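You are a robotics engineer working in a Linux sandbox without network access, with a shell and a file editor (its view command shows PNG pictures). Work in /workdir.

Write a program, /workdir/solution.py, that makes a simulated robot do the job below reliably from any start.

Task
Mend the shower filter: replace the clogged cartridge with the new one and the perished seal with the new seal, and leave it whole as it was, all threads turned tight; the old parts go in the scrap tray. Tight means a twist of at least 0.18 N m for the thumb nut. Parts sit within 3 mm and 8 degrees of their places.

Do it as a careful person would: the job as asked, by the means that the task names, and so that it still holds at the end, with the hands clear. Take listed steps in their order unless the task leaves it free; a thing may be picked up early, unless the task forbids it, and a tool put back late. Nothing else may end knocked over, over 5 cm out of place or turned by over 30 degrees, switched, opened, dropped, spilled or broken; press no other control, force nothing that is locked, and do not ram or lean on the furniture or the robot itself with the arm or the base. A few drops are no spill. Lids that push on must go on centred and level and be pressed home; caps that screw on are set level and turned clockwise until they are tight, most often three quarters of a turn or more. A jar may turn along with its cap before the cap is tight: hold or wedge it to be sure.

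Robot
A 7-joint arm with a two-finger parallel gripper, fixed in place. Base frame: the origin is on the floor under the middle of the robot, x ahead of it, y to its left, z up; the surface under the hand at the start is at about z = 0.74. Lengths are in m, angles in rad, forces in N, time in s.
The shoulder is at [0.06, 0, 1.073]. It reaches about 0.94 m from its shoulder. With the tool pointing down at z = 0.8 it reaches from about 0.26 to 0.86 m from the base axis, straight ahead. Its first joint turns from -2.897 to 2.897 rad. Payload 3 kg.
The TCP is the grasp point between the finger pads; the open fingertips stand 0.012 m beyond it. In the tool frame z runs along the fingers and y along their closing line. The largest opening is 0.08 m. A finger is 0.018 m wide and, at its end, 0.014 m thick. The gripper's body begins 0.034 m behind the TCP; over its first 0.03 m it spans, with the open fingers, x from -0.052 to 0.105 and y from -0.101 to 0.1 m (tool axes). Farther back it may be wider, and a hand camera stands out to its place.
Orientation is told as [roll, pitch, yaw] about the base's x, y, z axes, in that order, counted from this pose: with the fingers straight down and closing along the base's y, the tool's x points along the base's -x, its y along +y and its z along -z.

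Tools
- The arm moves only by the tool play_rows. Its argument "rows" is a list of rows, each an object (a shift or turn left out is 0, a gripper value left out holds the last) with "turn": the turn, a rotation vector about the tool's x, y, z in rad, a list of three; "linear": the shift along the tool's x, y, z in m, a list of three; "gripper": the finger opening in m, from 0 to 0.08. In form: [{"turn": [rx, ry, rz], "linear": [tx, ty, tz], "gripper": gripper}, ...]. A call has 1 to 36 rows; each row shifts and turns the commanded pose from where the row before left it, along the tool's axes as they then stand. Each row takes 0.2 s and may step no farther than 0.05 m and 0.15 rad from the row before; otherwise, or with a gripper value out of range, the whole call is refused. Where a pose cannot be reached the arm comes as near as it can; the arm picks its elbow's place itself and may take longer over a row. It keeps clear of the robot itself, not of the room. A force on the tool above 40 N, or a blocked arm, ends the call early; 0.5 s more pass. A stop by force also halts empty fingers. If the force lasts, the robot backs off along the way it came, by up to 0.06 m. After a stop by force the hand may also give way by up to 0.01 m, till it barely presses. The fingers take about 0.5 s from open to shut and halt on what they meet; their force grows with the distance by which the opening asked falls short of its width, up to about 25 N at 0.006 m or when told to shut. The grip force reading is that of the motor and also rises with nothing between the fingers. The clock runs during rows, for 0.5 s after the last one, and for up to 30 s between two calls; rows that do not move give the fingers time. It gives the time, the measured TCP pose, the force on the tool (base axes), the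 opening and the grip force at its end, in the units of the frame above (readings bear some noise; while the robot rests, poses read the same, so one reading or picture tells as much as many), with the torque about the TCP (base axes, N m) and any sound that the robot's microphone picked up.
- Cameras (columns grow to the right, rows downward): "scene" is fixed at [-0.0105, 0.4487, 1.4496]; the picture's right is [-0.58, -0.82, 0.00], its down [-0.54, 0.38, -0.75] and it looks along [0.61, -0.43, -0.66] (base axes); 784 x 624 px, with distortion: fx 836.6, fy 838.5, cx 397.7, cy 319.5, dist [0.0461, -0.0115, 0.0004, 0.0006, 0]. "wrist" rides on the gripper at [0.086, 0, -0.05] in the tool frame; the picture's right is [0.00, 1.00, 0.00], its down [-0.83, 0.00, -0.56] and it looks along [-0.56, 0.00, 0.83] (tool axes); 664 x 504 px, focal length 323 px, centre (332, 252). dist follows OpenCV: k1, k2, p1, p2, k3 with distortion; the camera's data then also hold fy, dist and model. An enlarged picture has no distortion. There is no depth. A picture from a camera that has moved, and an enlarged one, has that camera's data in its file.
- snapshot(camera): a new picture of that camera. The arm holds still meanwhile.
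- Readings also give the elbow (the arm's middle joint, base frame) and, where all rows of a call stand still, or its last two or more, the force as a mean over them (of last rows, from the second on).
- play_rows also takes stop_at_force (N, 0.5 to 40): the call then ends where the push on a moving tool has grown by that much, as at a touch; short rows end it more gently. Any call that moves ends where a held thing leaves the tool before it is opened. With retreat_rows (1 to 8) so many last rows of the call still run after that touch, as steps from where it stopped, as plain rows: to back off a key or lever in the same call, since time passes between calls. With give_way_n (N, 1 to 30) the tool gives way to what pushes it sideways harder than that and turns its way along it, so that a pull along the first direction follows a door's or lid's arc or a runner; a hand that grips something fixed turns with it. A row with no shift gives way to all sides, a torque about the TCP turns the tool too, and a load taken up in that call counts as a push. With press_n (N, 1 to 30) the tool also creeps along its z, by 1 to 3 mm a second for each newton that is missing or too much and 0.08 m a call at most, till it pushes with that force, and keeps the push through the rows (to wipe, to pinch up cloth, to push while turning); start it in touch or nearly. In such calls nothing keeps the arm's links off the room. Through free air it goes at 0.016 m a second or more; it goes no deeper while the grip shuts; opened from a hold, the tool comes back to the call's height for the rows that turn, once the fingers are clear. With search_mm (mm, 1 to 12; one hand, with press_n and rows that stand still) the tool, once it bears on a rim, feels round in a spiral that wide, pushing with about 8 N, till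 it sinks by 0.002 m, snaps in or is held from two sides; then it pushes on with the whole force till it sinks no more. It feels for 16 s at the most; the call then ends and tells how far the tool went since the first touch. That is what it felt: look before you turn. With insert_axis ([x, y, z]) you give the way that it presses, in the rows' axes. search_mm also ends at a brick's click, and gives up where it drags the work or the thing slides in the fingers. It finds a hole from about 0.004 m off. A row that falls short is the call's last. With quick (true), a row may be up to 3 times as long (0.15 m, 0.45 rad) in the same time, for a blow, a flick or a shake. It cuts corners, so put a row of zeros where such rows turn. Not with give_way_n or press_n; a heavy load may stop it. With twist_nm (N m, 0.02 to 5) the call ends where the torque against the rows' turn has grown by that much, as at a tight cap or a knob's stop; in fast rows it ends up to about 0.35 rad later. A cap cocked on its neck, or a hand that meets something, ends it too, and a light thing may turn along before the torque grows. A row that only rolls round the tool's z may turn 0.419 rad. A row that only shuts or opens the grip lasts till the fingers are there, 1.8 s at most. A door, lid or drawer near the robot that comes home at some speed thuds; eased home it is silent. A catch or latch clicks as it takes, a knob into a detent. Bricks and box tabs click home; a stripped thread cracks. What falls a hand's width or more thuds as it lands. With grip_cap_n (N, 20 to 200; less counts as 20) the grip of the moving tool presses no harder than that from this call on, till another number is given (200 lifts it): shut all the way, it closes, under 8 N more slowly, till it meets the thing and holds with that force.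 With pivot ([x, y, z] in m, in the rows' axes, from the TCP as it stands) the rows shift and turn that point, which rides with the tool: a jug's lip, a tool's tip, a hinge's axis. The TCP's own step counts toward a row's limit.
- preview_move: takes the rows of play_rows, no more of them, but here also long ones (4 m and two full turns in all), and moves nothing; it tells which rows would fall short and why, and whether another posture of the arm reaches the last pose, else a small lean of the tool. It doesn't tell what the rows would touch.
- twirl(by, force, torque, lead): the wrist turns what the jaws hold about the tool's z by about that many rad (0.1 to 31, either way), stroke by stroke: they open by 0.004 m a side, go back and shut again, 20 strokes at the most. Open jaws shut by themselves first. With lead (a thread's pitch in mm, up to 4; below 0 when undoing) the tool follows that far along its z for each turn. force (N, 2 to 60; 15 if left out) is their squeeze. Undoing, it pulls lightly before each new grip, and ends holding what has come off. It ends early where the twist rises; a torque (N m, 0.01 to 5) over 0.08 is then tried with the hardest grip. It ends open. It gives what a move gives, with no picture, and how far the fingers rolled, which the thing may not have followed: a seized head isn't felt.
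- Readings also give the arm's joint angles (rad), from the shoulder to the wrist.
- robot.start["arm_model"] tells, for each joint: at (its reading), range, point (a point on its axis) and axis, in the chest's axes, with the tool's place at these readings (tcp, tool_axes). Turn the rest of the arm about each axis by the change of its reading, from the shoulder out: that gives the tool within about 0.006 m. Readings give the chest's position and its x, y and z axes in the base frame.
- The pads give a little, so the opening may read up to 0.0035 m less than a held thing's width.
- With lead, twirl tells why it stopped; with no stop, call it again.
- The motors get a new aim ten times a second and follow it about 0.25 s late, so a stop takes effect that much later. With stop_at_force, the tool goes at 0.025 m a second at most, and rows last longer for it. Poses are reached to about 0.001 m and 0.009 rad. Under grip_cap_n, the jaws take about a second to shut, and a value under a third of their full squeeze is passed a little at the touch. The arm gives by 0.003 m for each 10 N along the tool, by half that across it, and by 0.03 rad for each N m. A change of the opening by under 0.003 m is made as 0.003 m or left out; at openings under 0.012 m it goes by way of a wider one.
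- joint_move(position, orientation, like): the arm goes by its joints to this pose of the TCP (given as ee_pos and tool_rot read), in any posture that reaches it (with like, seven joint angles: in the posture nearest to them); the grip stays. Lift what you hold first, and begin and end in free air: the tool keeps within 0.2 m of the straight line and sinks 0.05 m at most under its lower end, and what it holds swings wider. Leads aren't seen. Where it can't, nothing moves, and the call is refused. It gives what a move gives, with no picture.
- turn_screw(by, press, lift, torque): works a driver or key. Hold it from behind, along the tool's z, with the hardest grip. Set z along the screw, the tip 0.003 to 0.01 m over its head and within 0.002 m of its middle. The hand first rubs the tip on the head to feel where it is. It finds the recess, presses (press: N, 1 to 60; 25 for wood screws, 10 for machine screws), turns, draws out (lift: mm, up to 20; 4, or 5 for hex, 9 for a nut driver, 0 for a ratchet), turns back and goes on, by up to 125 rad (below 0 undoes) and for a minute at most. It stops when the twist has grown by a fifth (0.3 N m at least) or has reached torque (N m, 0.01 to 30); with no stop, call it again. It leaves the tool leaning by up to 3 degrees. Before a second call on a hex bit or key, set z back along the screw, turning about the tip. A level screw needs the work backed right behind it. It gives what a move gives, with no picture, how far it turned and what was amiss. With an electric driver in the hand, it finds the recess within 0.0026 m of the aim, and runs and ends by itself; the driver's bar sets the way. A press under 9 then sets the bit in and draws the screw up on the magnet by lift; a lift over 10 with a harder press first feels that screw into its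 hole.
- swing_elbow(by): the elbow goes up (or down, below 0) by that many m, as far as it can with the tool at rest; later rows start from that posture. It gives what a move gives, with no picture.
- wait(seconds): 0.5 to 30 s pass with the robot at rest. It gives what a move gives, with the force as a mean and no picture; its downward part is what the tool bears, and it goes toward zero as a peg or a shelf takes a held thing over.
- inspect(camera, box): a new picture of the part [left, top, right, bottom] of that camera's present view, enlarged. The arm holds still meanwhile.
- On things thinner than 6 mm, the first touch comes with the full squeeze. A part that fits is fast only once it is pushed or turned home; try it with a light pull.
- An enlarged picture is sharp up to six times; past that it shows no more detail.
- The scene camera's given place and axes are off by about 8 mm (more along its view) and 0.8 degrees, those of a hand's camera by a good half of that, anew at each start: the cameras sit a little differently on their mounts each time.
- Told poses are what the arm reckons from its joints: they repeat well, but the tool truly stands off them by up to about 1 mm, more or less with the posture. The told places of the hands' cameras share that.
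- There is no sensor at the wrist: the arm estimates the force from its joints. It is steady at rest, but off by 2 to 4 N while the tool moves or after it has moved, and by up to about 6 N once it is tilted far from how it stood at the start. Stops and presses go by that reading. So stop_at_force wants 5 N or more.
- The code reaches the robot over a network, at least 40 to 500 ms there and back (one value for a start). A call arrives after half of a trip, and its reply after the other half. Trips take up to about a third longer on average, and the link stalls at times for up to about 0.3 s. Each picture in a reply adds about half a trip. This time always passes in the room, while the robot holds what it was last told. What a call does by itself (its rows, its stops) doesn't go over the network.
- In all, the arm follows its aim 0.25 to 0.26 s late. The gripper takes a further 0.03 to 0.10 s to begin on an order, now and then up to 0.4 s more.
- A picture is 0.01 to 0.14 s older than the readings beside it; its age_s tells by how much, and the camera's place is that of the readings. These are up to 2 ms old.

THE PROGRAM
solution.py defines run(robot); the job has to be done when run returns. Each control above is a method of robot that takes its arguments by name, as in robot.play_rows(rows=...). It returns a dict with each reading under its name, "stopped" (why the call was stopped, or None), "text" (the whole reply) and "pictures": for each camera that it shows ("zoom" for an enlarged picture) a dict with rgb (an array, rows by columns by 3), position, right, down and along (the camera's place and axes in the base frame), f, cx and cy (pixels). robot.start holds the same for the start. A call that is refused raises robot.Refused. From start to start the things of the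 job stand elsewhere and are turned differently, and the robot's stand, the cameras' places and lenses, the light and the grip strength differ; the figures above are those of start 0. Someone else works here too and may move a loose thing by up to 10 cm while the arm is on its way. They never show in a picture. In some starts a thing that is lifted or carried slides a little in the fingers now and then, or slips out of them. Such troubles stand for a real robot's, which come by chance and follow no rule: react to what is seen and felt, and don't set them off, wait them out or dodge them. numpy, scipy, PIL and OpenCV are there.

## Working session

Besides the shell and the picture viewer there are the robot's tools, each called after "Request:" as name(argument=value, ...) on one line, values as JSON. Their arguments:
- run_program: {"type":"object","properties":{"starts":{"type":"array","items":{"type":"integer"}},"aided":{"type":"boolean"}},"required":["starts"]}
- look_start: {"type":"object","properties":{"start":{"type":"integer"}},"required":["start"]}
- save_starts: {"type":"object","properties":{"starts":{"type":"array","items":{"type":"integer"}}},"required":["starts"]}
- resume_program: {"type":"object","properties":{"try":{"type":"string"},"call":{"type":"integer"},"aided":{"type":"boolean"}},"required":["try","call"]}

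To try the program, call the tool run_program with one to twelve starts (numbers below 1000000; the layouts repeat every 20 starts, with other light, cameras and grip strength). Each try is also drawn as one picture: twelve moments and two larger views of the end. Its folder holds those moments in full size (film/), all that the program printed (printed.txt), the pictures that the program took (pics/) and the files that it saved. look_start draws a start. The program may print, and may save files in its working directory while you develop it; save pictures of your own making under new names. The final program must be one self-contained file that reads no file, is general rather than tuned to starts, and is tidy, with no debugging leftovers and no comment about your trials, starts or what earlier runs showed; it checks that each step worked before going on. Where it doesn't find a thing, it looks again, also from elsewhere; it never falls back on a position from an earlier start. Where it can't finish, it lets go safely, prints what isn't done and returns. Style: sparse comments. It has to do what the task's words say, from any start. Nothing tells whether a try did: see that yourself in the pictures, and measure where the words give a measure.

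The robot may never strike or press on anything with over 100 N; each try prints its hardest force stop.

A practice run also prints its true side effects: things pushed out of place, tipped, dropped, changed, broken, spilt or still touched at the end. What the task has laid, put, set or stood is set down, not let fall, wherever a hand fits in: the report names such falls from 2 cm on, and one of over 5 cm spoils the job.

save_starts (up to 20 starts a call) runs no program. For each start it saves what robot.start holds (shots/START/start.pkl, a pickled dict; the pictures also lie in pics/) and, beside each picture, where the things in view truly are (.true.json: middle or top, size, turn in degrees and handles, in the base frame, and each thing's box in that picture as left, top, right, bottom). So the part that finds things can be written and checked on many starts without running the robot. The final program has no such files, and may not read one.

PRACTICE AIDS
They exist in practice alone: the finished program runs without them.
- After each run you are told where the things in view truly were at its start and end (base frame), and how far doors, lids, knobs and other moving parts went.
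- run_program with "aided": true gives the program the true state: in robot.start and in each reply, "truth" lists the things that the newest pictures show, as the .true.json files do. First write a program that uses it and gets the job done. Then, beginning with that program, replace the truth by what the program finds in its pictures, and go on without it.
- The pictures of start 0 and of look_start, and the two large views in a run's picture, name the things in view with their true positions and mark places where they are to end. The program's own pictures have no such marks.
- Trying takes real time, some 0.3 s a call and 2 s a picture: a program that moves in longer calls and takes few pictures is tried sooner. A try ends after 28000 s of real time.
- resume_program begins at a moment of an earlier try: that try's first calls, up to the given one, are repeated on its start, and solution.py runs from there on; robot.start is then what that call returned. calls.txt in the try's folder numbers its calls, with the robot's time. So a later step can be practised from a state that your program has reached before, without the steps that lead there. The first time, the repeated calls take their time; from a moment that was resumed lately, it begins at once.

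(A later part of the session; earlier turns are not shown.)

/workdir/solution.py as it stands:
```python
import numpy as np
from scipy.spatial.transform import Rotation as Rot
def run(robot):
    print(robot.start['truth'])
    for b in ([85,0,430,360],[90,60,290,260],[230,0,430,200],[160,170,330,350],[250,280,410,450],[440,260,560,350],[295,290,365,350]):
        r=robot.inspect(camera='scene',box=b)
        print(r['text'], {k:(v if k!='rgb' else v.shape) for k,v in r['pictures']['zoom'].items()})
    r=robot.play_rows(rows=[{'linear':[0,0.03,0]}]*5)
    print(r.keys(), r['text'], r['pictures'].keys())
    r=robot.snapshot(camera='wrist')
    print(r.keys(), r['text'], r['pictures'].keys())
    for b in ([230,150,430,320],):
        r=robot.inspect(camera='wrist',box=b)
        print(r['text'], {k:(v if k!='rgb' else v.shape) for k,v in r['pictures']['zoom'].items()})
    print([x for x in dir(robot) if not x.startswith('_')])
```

View /workdir/dev/m.png

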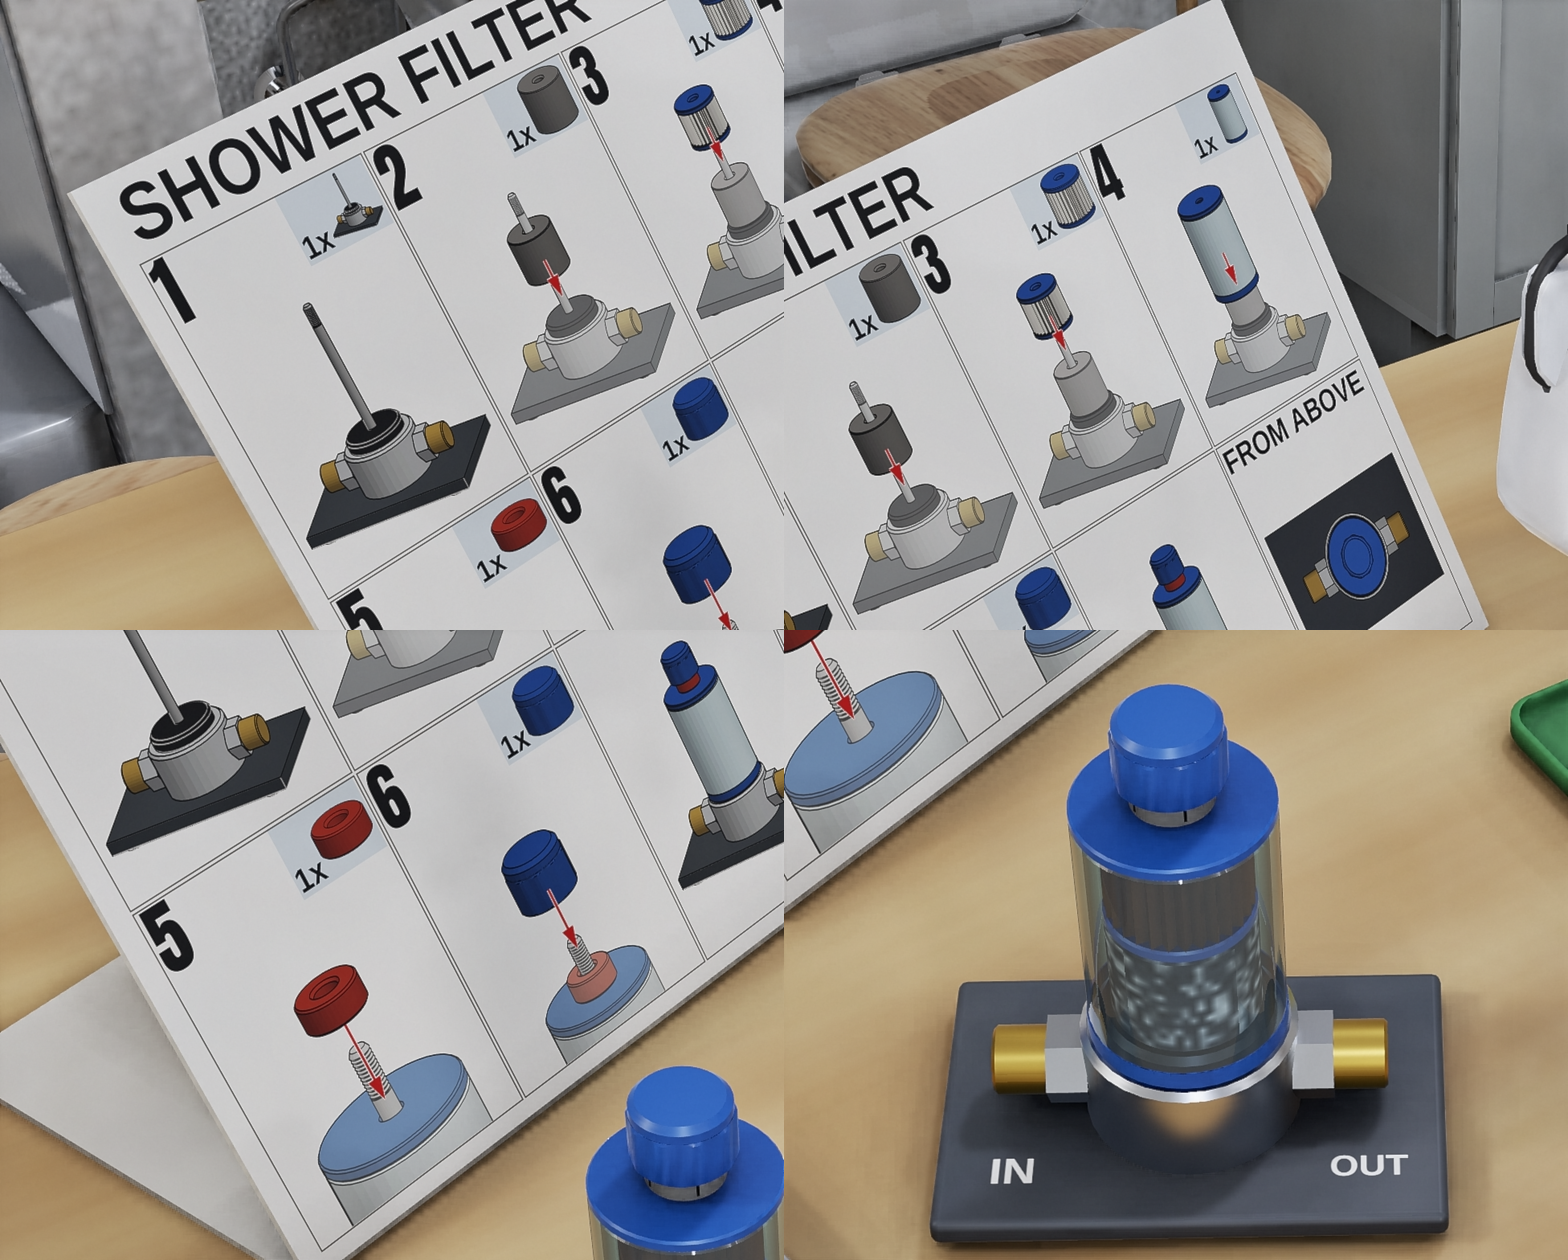

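View /workdir/dev/m2.png

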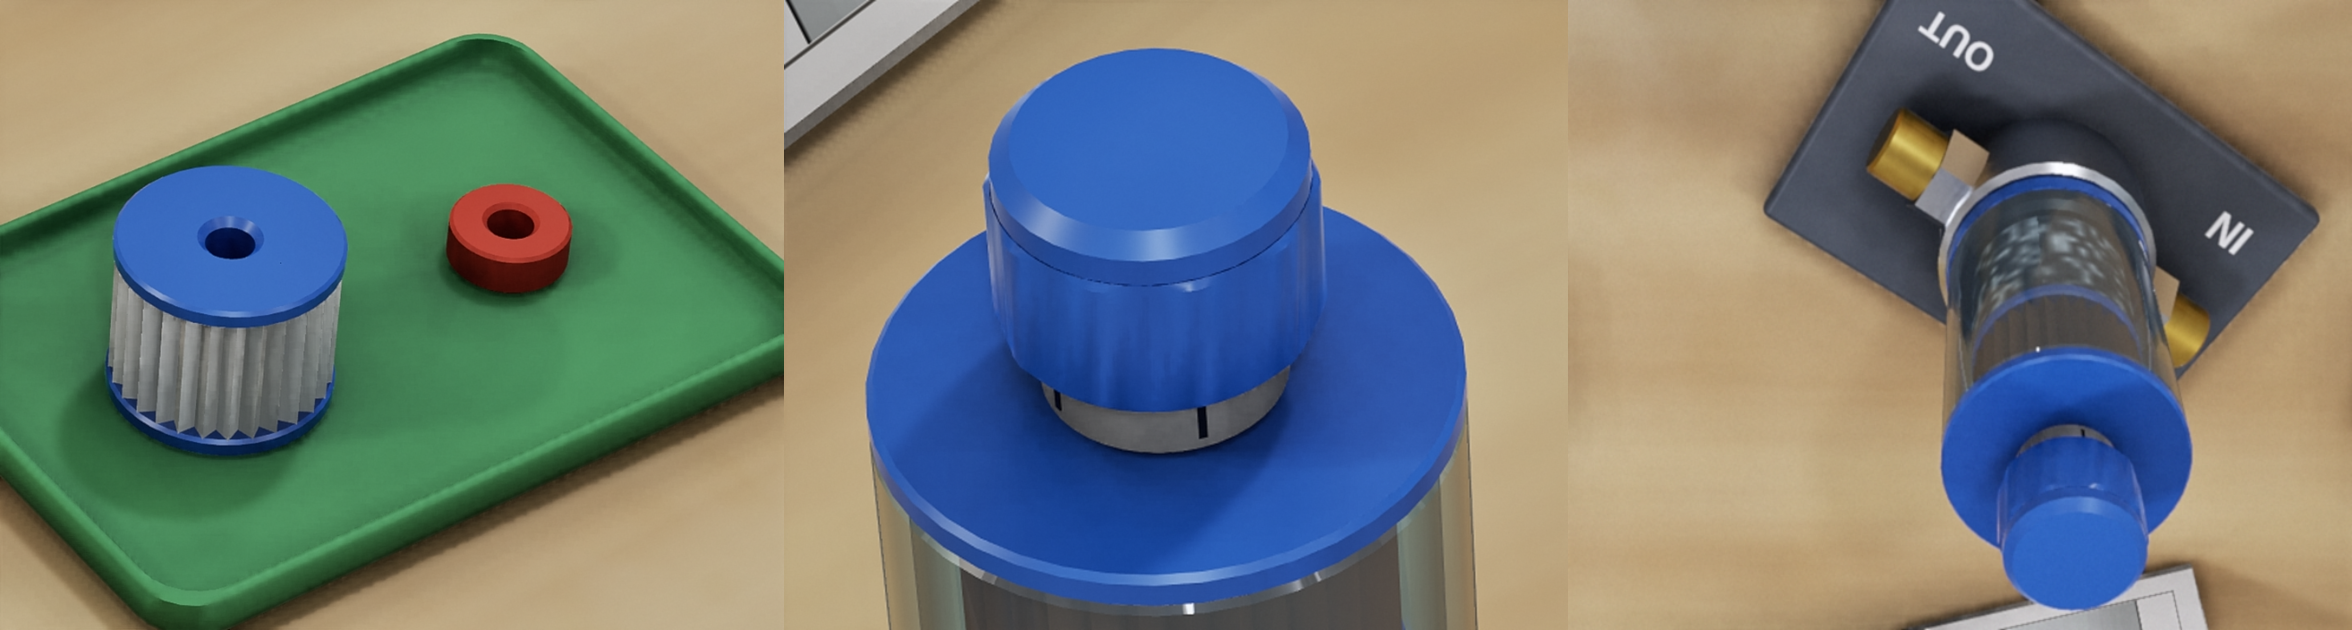

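```bash
cd /workdir; cat > dev/lib0.py <<'E'
import numpy as np, pickle
from scipy.spatial.transform import Rotation as Rot
R0=np.diag([-1.,1,-1])
def down(yaw=0,pitch=0,roll=0): return Rot.from_euler('xyz',[roll,pitch,yaw]).as_matrix()@R0
class Arm:
    def __init__(s,robot):
        s.robot=robot; s.r=robot.start; s.truth={}; s.take(robot.start,'start')
    def take(s,r,tag=''):
        for t in r.get('truth',[]): s.truth[t['name']]=t
        if 'ee_pos' in r:
            s.r=r; s.p=np.array(r['ee_pos']); s.R=Rot.from_euler('xyz',r['tool_rot']).as_matrix()@R0
            extra=[l for l in r['text'].split('\n') if not l.startswith(('time','ee_pos','tool_rot','force:','ft_t','opening','grip_f','joint','elbow','chest'))]
            print(f"{tag:10s} t={r['time']} p={r['ee_pos']} r={r['tool_rot']} F={r['force']} T={r['ft_torque']} o={r['opening']} g={r['grip_force']} st={r['stopped']}",*extra)
        return r
    def call(s,name,tag=None,**k): return s.take(getattr(s.robot,name)(**k),tag or name)
    def rows(s,p,R,step=0.04,grip=None,ease=True):
        d=np.array(p)-s.p; w=Rot.from_matrix(s.R.T@R).as_rotvec()
        k=1.5 if ease else 1
        n=int(min(35,max(1,np.ceil(k*np.linalg.norm(d)/step),np.ceil(k*np.linalg.norm(w)/0.14))))
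        u=np.linspace(0,1,n+1); u=u*u*(3-2*u) if ease else u
        out=[]
        for a,b in zip(u,u[1:]):
            Ra=s.R@Rot.from_rotvec(w*a).as_matrix()
            row={'linear':(Ra.T@d*(b-a)).tolist(),'turn':(w*(b-a)).tolist()}
            if grip is not None: row['gripper']=grip
            out.append(row)
        return out
    def move(s,p,R=None,step=0.04,grip=None,ease=True,tag='move',**k):
        R=s.R if R is None else R
        return s.call('play_rows',tag,rows=s.rows(p,R,step,grip,ease),**k)
    def fine(s,p,R,tol=0.0003,**k):
        s.move(p,R,**k)
        for i in range(3):
            if np.linalg.norm(s.p-p)<tol: break
            s.move(p,R,tag=' fix')
    def grip(s,w,**k): return s.call('play_rows','grip',rows=[{'gripper':w},{}],**k)
    def snap(s,c='wrist'):
        r=s.take(s.robot.snapshot(camera=c)); return r['pictures'][c]
    def zoom(s,box,c='wrist'):
        r=s.take(s.robot.inspect(camera=c,box=box)); return r['pictures']['zoom']
    def pos(s,n):
        t=s.truth[n]; return np.array(t.get('centre',t.get('top')))
    def show(s,*n):
        for x in n: t=s.truth[x]; print('    TRUE',x,t['centre'],t['yaw'],t['tilt'],t['foot_top_z'])
E
cat > dev/t1.py <<'E'
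def run(robot):
    a=Arm(robot); R=down(0)
    h=a.pos('filter head')[:2]; sc=a.pos('scrap')
    P=lambda xy,z: np.array([xy[0],xy[1],z])
    a.fine(P(h,0.96),R)
    for i in range(2): a.call('play_rows',rows=[{}])
    a.snap()
    a.fine(P(h,0.8935),R,step=0.02,grip=0.05)
    a.snap()
    a.grip(0.0)
    a.snap()
    for i in range(4):
        r=a.call('twirl',by=-6.28,force=25,lead=-1.25)
        a.snap(); a.show('thumb nut','filter head','perished seal','filter cover')
        if r['opening']<0.033: break
    a.move(a.p+[0,0,0.03],step=0.01)
    a.snap(); a.show('thumb nut','filter head','perished seal','filter cover')
    a.snap('scene')
E
cat dev/lib0.py dev/t1.py > solution.py
```

```text
(no output)
```

Request:
run_program(starts=[0], aided=true)

```text
start 0: the program ran to its end; ended at 138 s after 25 calls; force stops 0; side effects: none; picture: runs/003_start0/film.png
truly, at the start (base frame, m): filter head middle [0.559, 0.132, 0.817], turned -124.0 degrees; carbon block middle [0.559, 0.132, 0.811], turned -124.0 degrees; new cartridge middle [0.594, -0.095, 0.762], turned -93.0 degrees; filter cover middle [0.559, 0.132, 0.828], turned -124.0 degrees; new seal middle [0.59, -0.165, 0.748], turned -93.0 degrees; thumb nut middle [0.559, 0.132, 0.89], turned -124.0 degrees; clogged cartridge middle [0.559, 0.132, 0.847], turned -124.0 degrees; perished seal middle [0.559, 0.132, 0.875], turned -124.0 degrees; scrap top [0.594, 0.347, 0.744], turned -84.0 degrees; filter tray middle [0.592, -0.125, 0.745], turned -93.0 degrees; filter leaflet middle [0.862, 0.026, 0.873], turned -73.0 degrees
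truly, at the end (base frame, m): filter head middle [0.559, 0.132, 0.817], turned -124.0 degrees; carbon block middle [0.559, 0.132, 0.811], turned -124.0 degrees; new cartridge middle [0.594, -0.095, 0.762], turned -93.0 degrees; filter cover middle [0.559, 0.132, 0.828], turned -124.0 degrees; new seal middle [0.59, -0.165, 0.748], turned -93.0 degrees; thumb nut middle [0.559, 0.132, 0.895], turned -126.0 degrees; clogged cartridge middle [0.559, 0.132, 0.847], turned -124.0 degrees; perished seal middle [0.559, 0.132, 0.876], turned -124.0 degrees; scrap top [0.594, 0.347, 0.744], turned -84.0 degrees; scrap tray middle [0.594, 0.347, 0.754], turned -84.0 degrees; filter tray middle [0.592, -0.125, 0.745], turned -93.0 degrees; filter leaflet middle [0.862, 0.026, 0.873], turned -73.0 degrees
7, 0.005, 0.002] F=[0.8, 0.6, 0.7] T=[-0.16, 0.22, 0.04] o=0.0501 g=0.0 st=None
grip       t=11.7 p=[0.559, 0.1317, 0.8925] r=[0.007, 0.005, 0.002] F=[0.5, -0.7, 0.8] T=[-0.19, 0.24, -0.02] o=0.0312 g=25.2 st=None mean force: [0.49, -0.05, 0.9]
twirl      t=35.6 p=[0.5577, 0.1316, 0.8942] r=[0.003, -0.01, 3.142] F=[1.0, 0.1, 0.2] T=[-0.01, 0.08, 0.08] o=0.0483 g=0.0 st=None mean force: [1.03, 0.05, 0.12] fingers rolled: -6.283 strokes: 3
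    TRUE thumb nut [0.559, 0.131, 0.892] -125.0 0 [0.881, 0.902]
    TRUE filter head [0.559, 0.131, 0.817] -124.0 0 [0.74, 0.894]
    TRUE perished seal [0.559, 0.131, 0.876] -124.0 0 [0.871, 0.88]
    TRUE filter cover [0.559, 0.131, 0.828] -124.0 0 [0.785, 0.871]
twirl      t=67.7 p=[0.5586, 0.1316, 0.8954] r=[0.014, -0.016, 3.14] F=[0.3, -0.1, 0.9] T=[0.02, 0.0, 0.04] o=0.0483 g=0.0 st=None mean force: [0.32, -0.09, 0.9] fingers rolled: -6.283 strokes: 3
    TRUE thumb nut [0.559, 0.131, 0.893] -125.0 0 [0.882, 0.903]
    TRUE filter head [0.559, 0.131, 0.817] -124.0 0 [0.74, 0.894]
    TRUE perished seal [0.559, 0.131, 0.876] -124.0 0 [0.871, 0.88]
    TRUE filter cover [0.559, 0.131, 0.828] -124.0 0 [0.785, 0.871]
twirl      t=101.9 p=[0.5581, 0.1317, 0.897] r=[0.01, -0.018, -3.142] F=[0.6, -0.5, 0.5] T=[0.02, 0.09, 0.01] o=0.0483 g=0.0 st=None mean force: [0.57, -0.5, 0.5] fingers rolled: -6.283 strokes: 3
    TRUE thumb nut [0.559, 0.131, 0.894] -126.0 0 [0.884, 0.905]
    TRUE filter head [0.559, 0.131, 0.817] -124.0 0 [0.74, 0.894]
    TRUE perished seal [0.559, 0.131, 0.876] -124.0 0 [0.871, 0.88]
    TRUE filter cover [0.559, 0.131, 0.828] -124.0 0 [0.785, 0.871]
twirl      t=135.7 p=[0.5585, 0.1316, 0.8994] r=[0.01, -0.018, -3.14] F=[1.1, 0.8, 0.5] T=[-0.07, 0.11, 0.06] o=0.0483 g=0.0 st=None mean force: [1.14, 0.87, 0.47] fingers rolled: -6.283 strokes: 3
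    TRUE thumb nut [0.559, 0.132, 0.895] -126.0 0 [0.885, 0.906]
    TRUE filter head [0.559, 0.132, 0.817] -124.0 0 [0.74, 0.894]
    TRUE perished seal [0.559, 0.132, 0.876] -124.0 0 [0.871, 0.88]
    TRUE filter cover [0.559, 0.132, 0.828] -124.0 0 [0.785, 0.871]
move       t=137.4 p=[0.5582, 0.1315, 0.929] r=[0.01, -0.018, -3.14] F=[1.4, 1.9, 1.3] T=[-0.14, 0.14, 0.03] o=0.0483 g=0.0 st=None
    TRUE thumb nut [0.559, 0.132, 0.895] -126.0 0 [0.885, 0.906]
    TRUE filter head [0.559, 0.132, 0.817] -124.0 0 [0.74, 0.894]
    TRUE perished seal [0.559, 0.132, 0.876] -124.0 0 [0.871, 0.88]
    TRUE filter cover [0.559, 0.132, 0.828] -124.0 0 [0.785, 0.871]
```

```bash
cd /workdir; head -14 runs/003_start0/printed.txt; ls runs/003_start0/pics | grep png | tr '\n' ' '; cat > dev/mont.py <<'E'
import sys,cv2,numpy as np
out,cols,w=sys.argv[1],int(sys.argv[2]),int(sys.argv[3])
ims=[]
for f in sys.argv[4:]:
    i=cv2.imread(f); i=cv2.resize(i,(w,int(w*504/664)),interpolation=cv2.INTER_AREA)
    cv2.putText(i,'/'.join(f.split('/')[-3::2])[:-4].replace('_start',':'),(4,14),0,0.45,(0,0,255),1); ims.append(i)
while len(ims)%cols: ims.append(ims[0]*0)
cv2.imwrite(out,np.vstack([np.hstack(ims[i:i+cols]) for i in range(0,len(ims),cols)]))
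E
python3 dev/mont.py dev/m.png 2 664 $(ls runs/003_start0/pics/*wrist.png | sed -n '2p;3p;4p;8p')
```

```text
start      t=0.0 p=[0.4803, -0.0439, 1.0264] r=[0.0, 0.002, -0.002] F=[0.0, 0.0, 0.0] T=[0.0, 0.01, 0.0] o=0.0801 g=0.1 st=None
move       t=2.2 p=[0.5593, 0.1324, 0.9603] r=[-0.002, 0.002, 0.0] F=[0.4, 0.2, -0.7] T=[0.02, -0.03, 0.02] o=0.0801 g=0.1 st=None
 fix       t=3.0 p=[0.5585, 0.1314, 0.9592] r=[0.0, 0.002, -0.002] F=[0.0, -0.4, -0.6] T=[0.04, -0.05, 0.03] o=0.0801 g=0.1 st=None
 fix       t=3.8 p=[0.5588, 0.132, 0.9607] r=[0.0, 0.002, -0.002] F=[0.3, -0.5, -0.7] T=[0.08, 0.03, -0.01] o=0.0801 g=0.0 st=None
 fix       t=4.6 p=[0.5589, 0.1324, 0.96] r=[0.0, -0.005, 0.005] F=[0.4, -0.2, -0.7] T=[0.04, 0.06, 0.07] o=0.0801 g=0.0 st=None
play_rows  t=5.4 p=[0.559, 0.1322, 0.9598] r=[0.002, -0.005, 0.004] F=[0.3, -0.3, -0.8] T=[0.05, 0.06, 0.06] o=0.0801 g=0.0 st=None mean force: [0.31, -0.28, -0.82]
play_rows  t=6.2 p=[0.559, 0.1323, 0.9598] r=[0.002, -0.005, 0.004] F=[0.3, -0.3, -0.8] T=[0.05, 0.05, 0.07] o=0.0801 g=0.2 st=None mean force: [0.32, -0.27, -0.83]
move       t=7.9 p=[0.5596, 0.132, 0.8935] r=[0.0, -0.002, 0.003] F=[0.7, 1.1, 0.5] T=[-0.18, 0.12, 0.11] o=0.0501 g=0.1 st=None
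 fix       t=8.7 p=[0.5586, 0.1318, 0.8937] r=[0.002, -0.003, 0.003] F=[0.8, 0.8, 0.8] T=[-0.14, 0.14, 0.06] o=0.0501 g=0.0 st=None
 fix       t=9.5 p=[0.5591, 0.1321, 0.8938] r=[-0.007, 0.002, -0.005] F=[0.8, 1.1, 0.7] T=[-0.23, 0.14, 0.06] o=0.0501 g=0.0 st=None
 fix       t=10.3 p=[0.5592, 0.1316, 0.8925] r=[0.007, 0.005, 0.002] F=[0.8, 0.6, 0.7] T=[-0.16, 0.22, 0.04] o=0.0501 g=0.0 st=None
grip       t=11.7 p=[0.559, 0.1317, 0.8925] r=[0.007, 0.005, 0.002] F=[0.5, -0.7, 0.8] T=[-0.19, 0.24, -0.02] o=0.0312 g=25.2 st=None mean force: [0.49, -0.05, 0.9]
twirl      t=35.6 p=[0.5577, 0.1316, 0.8942] r=[0.003, -0.01, 3.142] F=[1.0, 0.1, 0.2] T=[-0.01, 0.08, 0.08] o=0.0483 g=0.0 st=None mean force: [1.03, 0.05, 0.12] fingers rolled: -6.283 strokes: 3
    TRUE thumb nut [0.559, 0.131, 0.892] -125.0 0 [0.881, 0.902]
000_scene.png 000_wrist.png 008_wrist.png 013_wrist.png 016_wrist.png 019_wrist.png 022_wrist.png 025_wrist.png 028_wrist.png 030_wrist.png 031_scene.png 
```

View /workdir/dev/m.png

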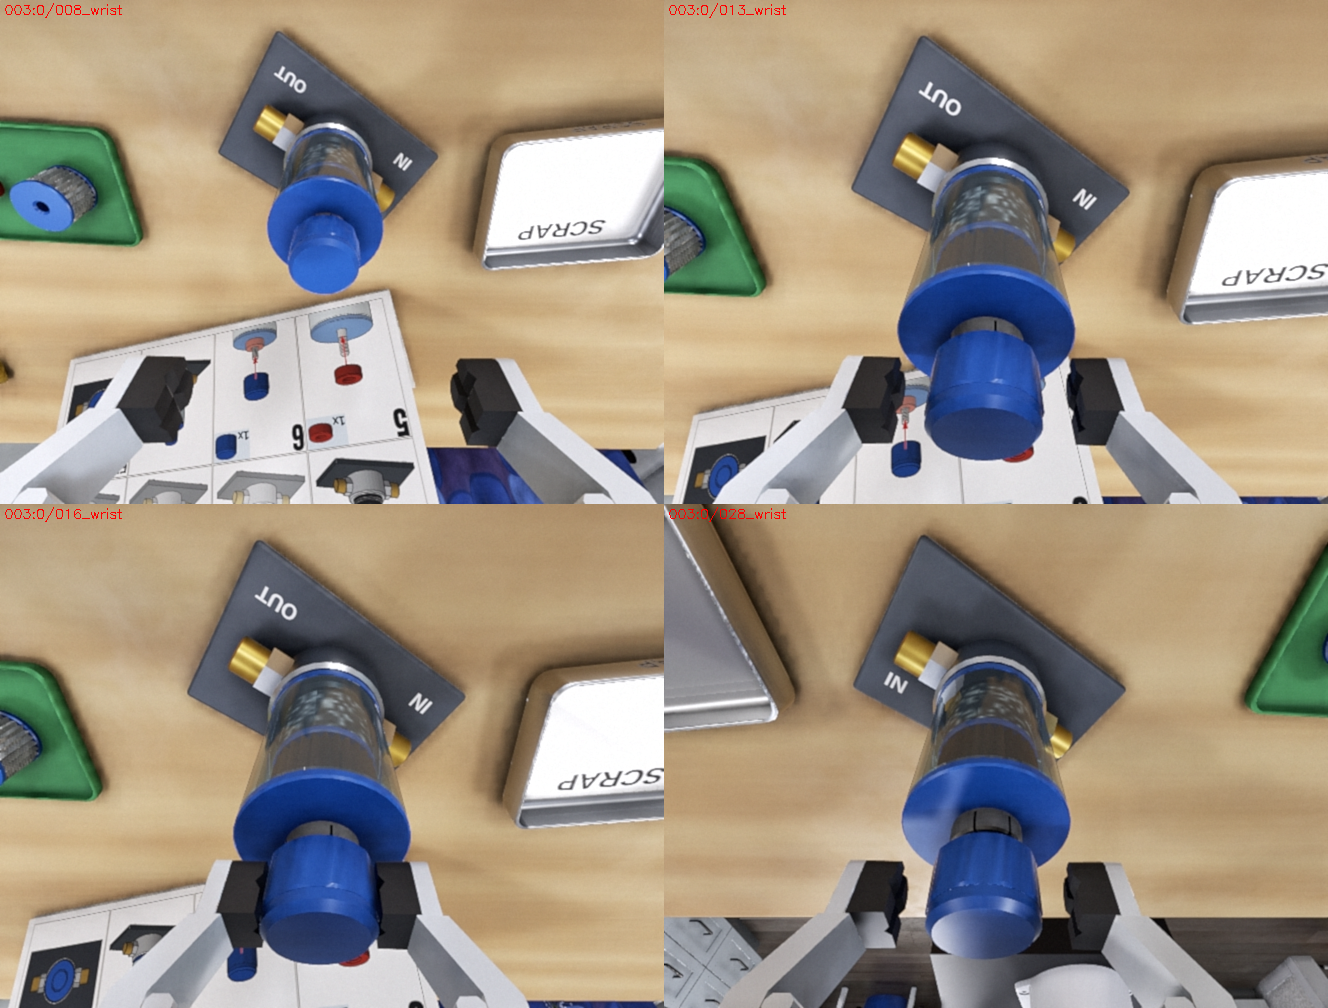

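```bash
cd /workdir; cat > dev/t2.py <<'E'
def run(robot):
    a=Arm(robot); R=down(0)
    h=a.pos('filter head')[:2]
    P=lambda xy,z: np.array([xy[0],xy[1],z])
    a.move(P(h,0.96),R)
    def rel(v,n=1,z=0,w=(0,0,0)):
        p0=a.p.copy()
        r=robot.play_rows(rows=[{'linear':[-v[0]/n/1e3,v[1]/n/1e3,-v[2]/n/1e3],'turn':[x/n for x in w]}]*n+[{}]*z)
        a.p=np.array(r['ee_pos'])
        print(v,n,z,w,'d',np.round((a.p-p0)*1e3,1),'abs',np.round((a.p-P(h,.96))*1e3,1),r['tool_rot'],r['force'],r['time'])
    for i in range(3): rel((0,0,0),3)
    for i in range(6): rel((0.3,0,0))
    for i in range(6): rel((-0.3,0,0))
    for i in range(4): rel((0,0.3,0),1,3)
    for i in range(4): rel((0,-0.3,0),1,3)
    for i in range(3): rel((0,0,-10),3); rel((0,0,10),3)
    for i in range(3): rel((0,0,-10),10,3); rel((0,0,10),10,3)
    for i in range(2): rel((0,50,0),5); rel((0,-50,0),5)
    for i in range(4): rel((0,0,0),1,0,(0.003,0,0))
    for i in range(4): rel((0,0,0),1,0,(0,0.003,0))
E
cat dev/lib0.py dev/t2.py > solution.py
```

```text
(no output)
```

Request:
run_program(starts=[0], aided=true)

```text
start 0: the program ran to its end; ended at 66 s after 48 calls; force stops 0; side effects: none; picture: runs/004_start0/film.png
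truly, at the start (base frame, m): filter head middle [0.559, 0.132, 0.817], turned -124.0 degrees; carbon block middle [0.559, 0.132, 0.811], turned -124.0 degrees; new cartridge middle [0.594, -0.095, 0.762], turned -93.0 degrees; filter cover middle [0.559, 0.132, 0.828], turned -124.0 degrees; new seal middle [0.59, -0.165, 0.748], turned -93.0 degrees; thumb nut middle [0.559, 0.132, 0.89], turned -124.0 degrees; clogged cartridge middle [0.559, 0.132, 0.847], turned -124.0 degrees; perished seal middle [0.559, 0.132, 0.875], turned -124.0 degrees; scrap top [0.594, 0.347, 0.744], turned -84.0 degrees; filter tray middle [0.592, -0.125, 0.745], turned -93.0 degrees; filter leaflet middle [0.862, 0.026, 0.873], turned -73.0 degrees
truly, at the end (base frame, m): filter head middle [0.559, 0.132, 0.817], turned -124.0 degrees; carbon block middle [0.559, 0.132, 0.811], turned -124.0 degrees; new cartridge middle [0.594, -0.095, 0.762], turned -93.0 degrees; filter cover middle [0.559, 0.132, 0.828], turned -124.0 degrees; new seal middle [0.59, -0.165, 0.748], turned -93.0 degrees; thumb nut middle [0.559, 0.132, 0.89], turned -124.0 degrees; clogged cartridge middle [0.559, 0.132, 0.847], turned -124.0 degrees; perished seal middle [0.559, 0.132, 0.875], turned -124.0 degrees; scrap top [0.594, 0.347, 0.744], turned -84.0 degrees; scrap tray middle [0.594, 0.347, 0.754], turned -84.0 degrees; filter tray middle [0.592, -0.125, 0.745], turned -93.0 degrees; filter leaflet middle [0.862, 0.026, 0.873], turned -73.0 degrees

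(0, 0, 10) 3 0 (0, 0, 0) d [-0.3  0.1  9.3] abs [-0.1  0.4 -0.3] [0.0, 0.002, -0.002] [1.1, -0.3, -0.9] 29.1
(0, 0, -10) 3 0 (0, 0, 0) d [-0.1  0.1 -9.4] abs [-0.2  0.5 -9.7] [0.0, 0.002, 0.0] [1.6, 0.7, -0.9] 30.3
(0, 0, 10) 3 0 (0, 0, 0) d [-0.1 -0.3  9.6] abs [-0.3  0.2 -0.1] [0.0, 0.002, -0.002] [1.2, 0.1, 0.1] 31.5
(0, 0, -10) 3 0 (0, 0, 0) d [-0.1  0.  -9.9] abs [ -0.4   0.2 -10. ] [0.0, 0.002, 0.0] [0.6, 0.8, 1.1] 32.7
(0, 0, 10) 3 0 (0, 0, 0) d [-0.2  0.1  9.7] abs [-0.6  0.3 -0.3] [0.0, 0.002, -0.002] [0.5, 0.4, 1.0] 33.9
(0, 0, -10) 10 3 (0, 0, 0) d [ 0.3 -0.3 -9.8] abs [ -0.3   0.  -10.1] [0.0, 0.002, -0.002] [1.0, 0.4, 1.1] 37.1
(0, 0, 10) 10 3 (0, 0, 0) d [-0.3 -0.1 10. ] abs [-0.6 -0.1 -0.1] [0.0, 0.002, -0.002] [0.1, -0.5, -0.3] 40.3
(0, 0, -10) 10 3 (0, 0, 0) d [  0.5   0.5 -10. ] abs [ -0.1   0.4 -10.1] [0.0, 0.002, 0.0] [0.3, 0.3, 0.7] 43.5
(0, 0, 10) 10 3 (0, 0, 0) d [-0.1  0.1  9.8] abs [-0.2  0.5 -0.3] [0.0, 0.002, -0.002] [1.4, 0.5, -0.5] 46.7
(0, 0, -10) 10 3 (0, 0, 0) d [ 0.1 -0.3 -9.7] abs [ -0.1   0.2 -10. ] [0.0, 0.002, 0.0] [1.3, 0.7, -0.2] 49.9
(0, 0, 10) 10 3 (0, 0, 0) d [-0.4  0.   9.4] abs [-0.5  0.2 -0.6] [0.0, 0.002, -0.002] [0.9, 0.7, -0.9] 53.1
(0, 50, 0) 5 0 (0, 0, 0) d [ 0.2 50.   0.3] abs [-0.3 50.2 -0.3] [-0.002, 0.002, 0.0] [0.7, 0.8, 0.7] 54.7
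(0, -50, 0) 5 0 (0, 0, 0) d [  0.6 -50.4   0.1] abs [ 0.3 -0.2 -0.2] [0.0, 0.002, -0.002] [0.4, 2.1, 1.2] 56.3
(0, 50, 0) 5 0 (0, 0, 0) d [-0.7 50.7  0. ] abs [-0.4 50.5 -0.2] [-0.002, 0.002, 0.0] [0.8, 0.6, -0.2] 57.9
(0, -50, 0) 5 0 (0, 0, 0) d [ -0.3 -50.6   0.1] abs [-0.7 -0.1 -0.1] [0.0, 0.002, -0.002] [1.0, 0.1, -0.5] 59.5
(0, 0, 0) 1 0 (0.003, 0, 0) d [ 0.8 -0.2  0. ] abs [ 0.1 -0.3 -0.1] [0.0, 0.002, -0.002] [0.8, 0.2, -0.6] 60.3
(0, 0, 0) 1 0 (0.003, 0, 0) d [-0.1  0.1  0.1] abs [ 0.  -0.2  0. ] [0.0, 0.002, 0.0] [0.6, 0.2, -0.5] 61.1
(0, 0, 0) 1 0 (0.003, 0, 0) d [0.1 0.2 0.1] abs [0.1 0.  0.1] [-0.014, 0.0, 0.0] [0.3, 0.1, -0.3] 61.9
(0, 0, 0) 1 0 (0.003, 0, 0) d [-0.1 -0.1 -0.1] abs [ 0.  -0.1  0. ] [-0.012, 0.0, -0.002] [0.3, 0.0, -0.2] 62.7
(0, 0, 0) 1 0 (0, 0.003, 0) d [0. 0. 0.] abs [ 0.  -0.1  0. ] [-0.012, 0.0, -0.002] [0.3, 0.0, -0.2] 63.5
(0, 0, 0) 1 0 (0, 0.003, 0) d [0. 0. 0.] abs [ 0.  -0.1  0. ] [-0.012, 0.0, -0.002] [0.3, 0.0, -0.2] 64.3
(0, 0, 0) 1 0 (0, 0.003, 0) d [0.2 0.  0. ] abs [ 0.2 -0.1  0. ] [-0.014, 0.012, 0.0] [0.1, 0.1, -0.5] 65.1
(0, 0, 0) 1 0 (0, 0.003, 0) d [0. 0. 0.] abs [ 0.2 -0.1  0. ] [-0.014, 0.012, -0.002] [0.0, 0.0, -0.4] 65.9
```

```bash
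cd /workdir; cat $(ls -d runs/* | tail -1)/printed.txt
```

```text
start      t=0.0 p=[0.4803, -0.0439, 1.0264] r=[0.0, 0.002, -0.002] F=[0.0, 0.0, 0.0] T=[0.0, 0.01, 0.0] o=0.0801 g=0.1 st=None
move       t=2.2 p=[0.5593, 0.1324, 0.9603] r=[-0.002, 0.002, 0.0] F=[0.4, 0.2, -0.7] T=[0.02, -0.03, 0.02] o=0.0801 g=0.1 st=None
(0, 0, 0) 3 0 (0, 0, 0) d [-0.1 -0.2 -0.1] abs [0.2 0.2 0.2] [0.0, 0.002, -0.002] [0.4, 0.1, -0.8] 3.4
(0, 0, 0) 3 0 (0, 0, 0) d [0. 0. 0.] abs [0.2 0.2 0.2] [0.0, 0.002, -0.002] [0.4, 0.1, -0.6] 4.6
(0, 0, 0) 3 0 (0, 0, 0) d [0.  0.  0.1] abs [0.2 0.2 0.3] [0.0, 0.002, -0.002] [0.4, 0.1, -0.7] 5.8
(0.3, 0, 0) 1 0 (0, 0, 0) d [0. 0. 0.] abs [0.2 0.2 0.3] [0.0, 0.002, -0.002] [0.4, 0.0, -0.7] 6.6
(0.3, 0, 0) 1 0 (0, 0, 0) d [0. 0. 0.] abs [0.2 0.2 0.3] [0.0, 0.002, -0.002] [0.4, 0.1, -0.6] 7.4
(0.3, 0, 0) 1 0 (0, 0, 0) d [0. 0. 0.] abs [0.2 0.2 0.3] [0.0, 0.002, -0.002] [0.3, 0.1, -0.7] 8.2
(0.3, 0, 0) 1 0 (0, 0, 0) d [ 0.9 -0.8 -0.2] abs [ 1.1 -0.6  0.1] [0.0, 0.002, -0.002] [0.1, 0.1, -0.7] 9.0
(0.3, 0, 0) 1 0 (0, 0, 0) d [0.3 1.2 0. ] abs [1.4 0.6 0.1] [0.0, 0.002, 0.0] [0.0, 0.1, -0.9] 9.8
(0.3, 0, 0) 1 0 (0, 0, 0) d [ 0.  -0.1  0. ] abs [1.4 0.5 0.1] [0.0, 0.002, -0.002] [0.0, 0.1, -1.0] 10.7
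(-0.3, 0, 0) 1 0 (0, 0, 0) d [0. 0. 0.] abs [1.4 0.5 0.1] [0.0, 0.002, -0.002] [0.0, 0.0, -1.0] 11.4
(-0.3, 0, 0) 1 0 (0, 0, 0) d [0. 0. 0.] abs [1.4 0.5 0.1] [0.0, 0.002, -0.002] [0.0, 0.0, -1.0] 12.2
(-0.3, 0, 0) 1 0 (0, 0, 0) d [0. 0. 0.] abs [1.4 0.5 0.1] [0.0, 0.002, -0.002] [0.0, 0.1, -0.9] 13.1
(-0.3, 0, 0) 1 0 (0, 0, 0) d [-0.7 -0.1 -0.1] abs [0.7 0.4 0. ] [0.0, 0.002, 0.0] [0.2, 0.1, -1.0] 13.9
(-0.3, 0, 0) 1 0 (0, 0, 0) d [0.1 0.  0. ] abs [0.8 0.4 0. ] [0.0, 0.002, -0.002] [0.2, 0.2, -1.0] 14.7
(-0.3, 0, 0) 1 0 (0, 0, 0) d [ 0.  -0.1  0. ] abs [0.8 0.3 0. ] [0.0, 0.002, -0.002] [0.3, 0.2, -1.0] 15.5
(0, 0.3, 0) 1 3 (0, 0, 0) d [-0.9  0.6  0.1] abs [-0.1  0.9  0.1] [0.0, 0.002, 0.0] [0.3, 0.1, -0.7] 16.9
(0, 0.3, 0) 1 3 (0, 0, 0) d [-0.1  0.   0. ] abs [-0.2  0.9  0.1] [0.0, 0.002, -0.002] [0.3, 0.1, -0.7] 18.3
(0, 0.3, 0) 1 3 (0, 0, 0) d [0. 0. 0.] abs [-0.2  0.9  0.1] [0.0, 0.002, 0.0] [0.3, 0.1, -0.7] 19.7
(0, 0.3, 0) 1 3 (0, 0, 0) d [0. 0. 0.] abs [-0.2  0.9  0.1] [0.0, 0.002, -0.002] [0.3, 0.1, -0.7] 21.1
(0, -0.3, 0) 1 3 (0, 0, 0) d [0. 0. 0.] abs [-0.2  0.9  0.1] [0.0, 0.002, -0.002] [0.3, 0.0, -0.7] 22.5
(0, -0.3, 0) 1 3 (0, 0, 0) d [0. 0. 0.] abs [-0.2  0.9  0.1] [0.0, 0.002, 0.0] [0.4, 0.0, -0.7] 23.9
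(0, -0.3, 0) 1 3 (0, 0, 0) d [0. 0. 0.] abs [-0.2  0.9  0.1] [0.0, 0.002, -0.002] [0.3, 0.2, -0.8] 25.3
(0, -0.3, 0) 1 3 (0, 0, 0) d [0. 0. 0.] abs [-0.2  0.9  0.1] [0.0, 0.002, 0.0] [0.3, 0.1, -0.7] 26.7
(0, 0, -10) 3 0 (0, 0, 0) d [ 0.4 -0.6 -9.7] abs [ 0.2  0.3 -9.6] [0.0, 0.002, 0.0] [1.3, -0.2, -0.1] 27.9
(0, 0, 10) 3 0 (0, 0, 0) d [-0.3  0.1  9.3] abs [-0.1  0.4 -0.3] [0.0, 0.002, -0.002] [1.1, -0.3, -0.9] 29.1
(0, 0, -10) 3 0 (0, 0, 0) d [-0.1  0.1 -9.4] abs [-0.2  0.5 -9.7] [0.0, 0.002, 0.0] [1.6, 0.7, -0.9] 30.3
(0, 0, 10) 3 0 (0, 0, 0) d [-0.1 -0.3  9.6] abs [-0.3  0.2 -0.1] [0.0, 0.002, -0.002] [1.2, 0.1, 0.1] 31.5
(0, 0, -10) 3 0 (0, 0, 0) d [-0.1  0.  -9.9] abs [ -0.4   0.2 -10. ] [0.0, 0.002, 0.0] [0.6, 0.8, 1.1] 32.7
(0, 0, 10) 3 0 (0, 0, 0) d [-0.2  0.1  9.7] abs [-0.6  0.3 -0.3] [0.0, 0.002, -0.002] [0.5, 0.4, 1.0] 33.9
(0, 0, -10) 10 3 (0, 0, 0) d [ 0.3 -0.3 -9.8] abs [ -0.3   0.  -10.1] [0.0, 0.002, -0.002] [1.0, 0.4, 1.1] 37.1
(0, 0, 10) 10 3 (0, 0, 0) d [-0.3 -0.1 10. ] abs [-0.6 -0.1 -0.1] [0.0, 0.002, -0.002] [0.1, -0.5, -0.3] 40.3
(0, 0, -10) 10 3 (0, 0, 0) d [  0.5   0.5 -10. ] abs [ -0.1   0.4 -10.1] [0.0, 0.002, 0.0] [0.3, 0.3, 0.7] 43.5
(0, 0, 10) 10 3 (0, 0, 0) d [-0.1  0.1  9.8] abs [-0.2  0.5 -0.3] [0.0, 0.002, -0.002] [1.4, 0.5, -0.5] 46.7
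(0, 0, -10) 10 3 (0, 0, 0) d [ 0.1 -0.3 -9.7] abs [ -0.1   0.2 -10. ] [0.0, 0.002, 0.0] [1.3, 0.7, -0.2] 49.9
(0, 0, 10) 10 3 (0, 0, 0) d [-0.4  0.   9.4] abs [-0.5  0.2 -0.6] [0.0, 0.002, -0.002] [0.9, 0.7, -0.9] 53.1
(0, 50, 0) 5 0 (0, 0, 0) d [ 0.2 50.   0.3] abs [-0.3 50.2 -0.3] [-0.002, 0.002, 0.0] [0.7, 0.8, 0.7] 54.7
(0, -50, 0) 5 0 (0, 0, 0) d [  0.6 -50.4   0.1] abs [ 0.3 -0.2 -0.2] [0.0, 0.002, -0.002] [0.4, 2.1, 1.2] 56.3
(0, 50, 0) 5 0 (0, 0, 0) d [-0.7 50.7  0. ] abs [-0.4 50.5 -0.2] [-0.002, 0.002, 0.0] [0.8, 0.6, -0.2] 57.9
(0, -50, 0) 5 0 (0, 0, 0) d [ -0.3 -50.6   0.1] abs [-0.7 -0.1 -0.1] [0.0, 0.002, -0.002] [1.0, 0.1, -0.5] 59.5
(0, 0, 0) 1 0 (0.003, 0, 0) d [ 0.8 -0.2  0. ] abs [ 0.1 -0.3 -0.1] [0.0, 0.002, -0.002] [0.8, 0.2, -0.6] 60.3
(0, 0, 0) 1 0 (0.003, 0, 0) d [-0.1  0.1  0.1] abs [ 0.  -0.2  0. ] [0.0, 0.002, 0.0] [0.6, 0.2, -0.5] 61.1
(0, 0, 0) 1 0 (0.003, 0, 0) d [0.1 0.2 0.1] abs [0.1 0.  0.1] [-0.014, 0.0, 0.0] [0.3, 0.1, -0.3] 61.9
(0, 0, 0) 1 0 (0.003, 0, 0) d [-0.1 -0.1 -0.1] abs [ 0.  -0.1  0. ] [-0.012, 0.0, -0.002] [0.3, 0.0, -0.2] 62.7
(0, 0, 0) 1 0 (0, 0.003, 0) d [0. 0. 0.] abs [ 0.  -0.1  0. ] [-0.012, 0.0, -0.002] [0.3, 0.0, -0.2] 63.5
(0, 0, 0) 1 0 (0, 0.003, 0) d [0. 0. 0.] abs [ 0.  -0.1  0. ] [-0.012, 0.0, -0.002] [0.3, 0.0, -0.2] 64.3
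(0, 0, 0) 1 0 (0, 0.003, 0) d [0.2 0.  0. ] abs [ 0.2 -0.1  0. ] [-0.014, 0.012, 0.0] [0.1, 0.1, -0.5] 65.1
(0, 0, 0) 1 0 (0, 0.003, 0) d [0. 0. 0.] abs [ 0.2 -0.1  0. ] [-0.014, 0.012, -0.002] [0.0, 0.0, -0.4] 65.9
```

```bash
cd /workdir; python3 - <<'E'
s=open('dev/lib0.py').read()
s=s.replace("s.take(robot.start,'start')","s.take(robot.start,'start'); s.sync()")
s=s.replace("    def call(s,name,tag=None,**k): return s.take(getattr(s.robot,name)(**k),tag or name)",
"""    def sync(s): s.cp=s.p.copy(); s.cR=s.R.copy(); s.n=1
    def call(s,name,tag=None,**k):
        r=s.take(getattr(s.robot,name)(**k),tag or name)
        if name=='twirl' or r['stopped'] or 'press_n' in k: s.sync()
        return r""")
s=s.replace("d=np.array(p)-s.p; w=Rot.from_matrix(s.R.T@R)","d=np.array(p)-s.cp; w=Rot.from_matrix(s.cR.T@R)").replace("Ra=s.R@","Ra=s.cR@")
s=s.replace("""        R=s.R if R is None else R
        return s.call('play_rows',tag,rows=s.rows(p,R,step,grip,ease),**k)""","""        R=s.cR if R is None else R
        rows=s.rows(p,R,step,grip,ease); far=np.linalg.norm(p-s.cp)>0.003
        s.cp=np.array(p,float); s.cR=R
        r=s.call('play_rows',tag,rows=rows,**k)
        if far and not r['stopped'] and np.linalg.norm(r['force'])<4:
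            s.n=min(s.n+1,4); s.cp+=(s.p-s.cp)/s.n; s.cR=s.cR@Rot.from_rotvec(Rot.from_matrix(s.cR.T@s.R).as_rotvec()/s.n).as_matrix()
        return r""")
open('dev/lib0.py','w').write(s)
E
cat > dev/t3.py <<'E'
def run(robot):
    a=Arm(robot); R=down(0)
    h=a.pos('filter head')[:2]; sc=a.pos('scrap')[:2]
    P=lambda xy,z: np.array([xy[0],xy[1],z])
    a.move(P(h,0.96),R)
    a.move(P(h,0.8935),R,step=0.02,grip=0.05)
    r=a.call('twirl',by=-31,force=25,lead=-1.25)
    a.snap(); a.show('thumb nut','filter head','perished seal','filter cover')
    for i in range(3):
        if r['opening']<0.034: break
        a.move(P(h,a.pos('thumb nut')[2]+0.003),down(Rot.from_matrix(a.R@R0).as_euler('xyz')[2]))
        r=a.call('twirl',by=-31,force=25,lead=-1.25)
        a.snap(); a.show('thumb nut','filter head','perished seal','filter cover')
    a.move(a.cp+[0,0,0.03],step=0.01)
    a.snap(); a.show('thumb nut','filter head','perished seal','filter cover')
    a.snap('scene')
E
cat dev/lib0.py dev/t3.py > solution.py
```

```text
(no output)
```

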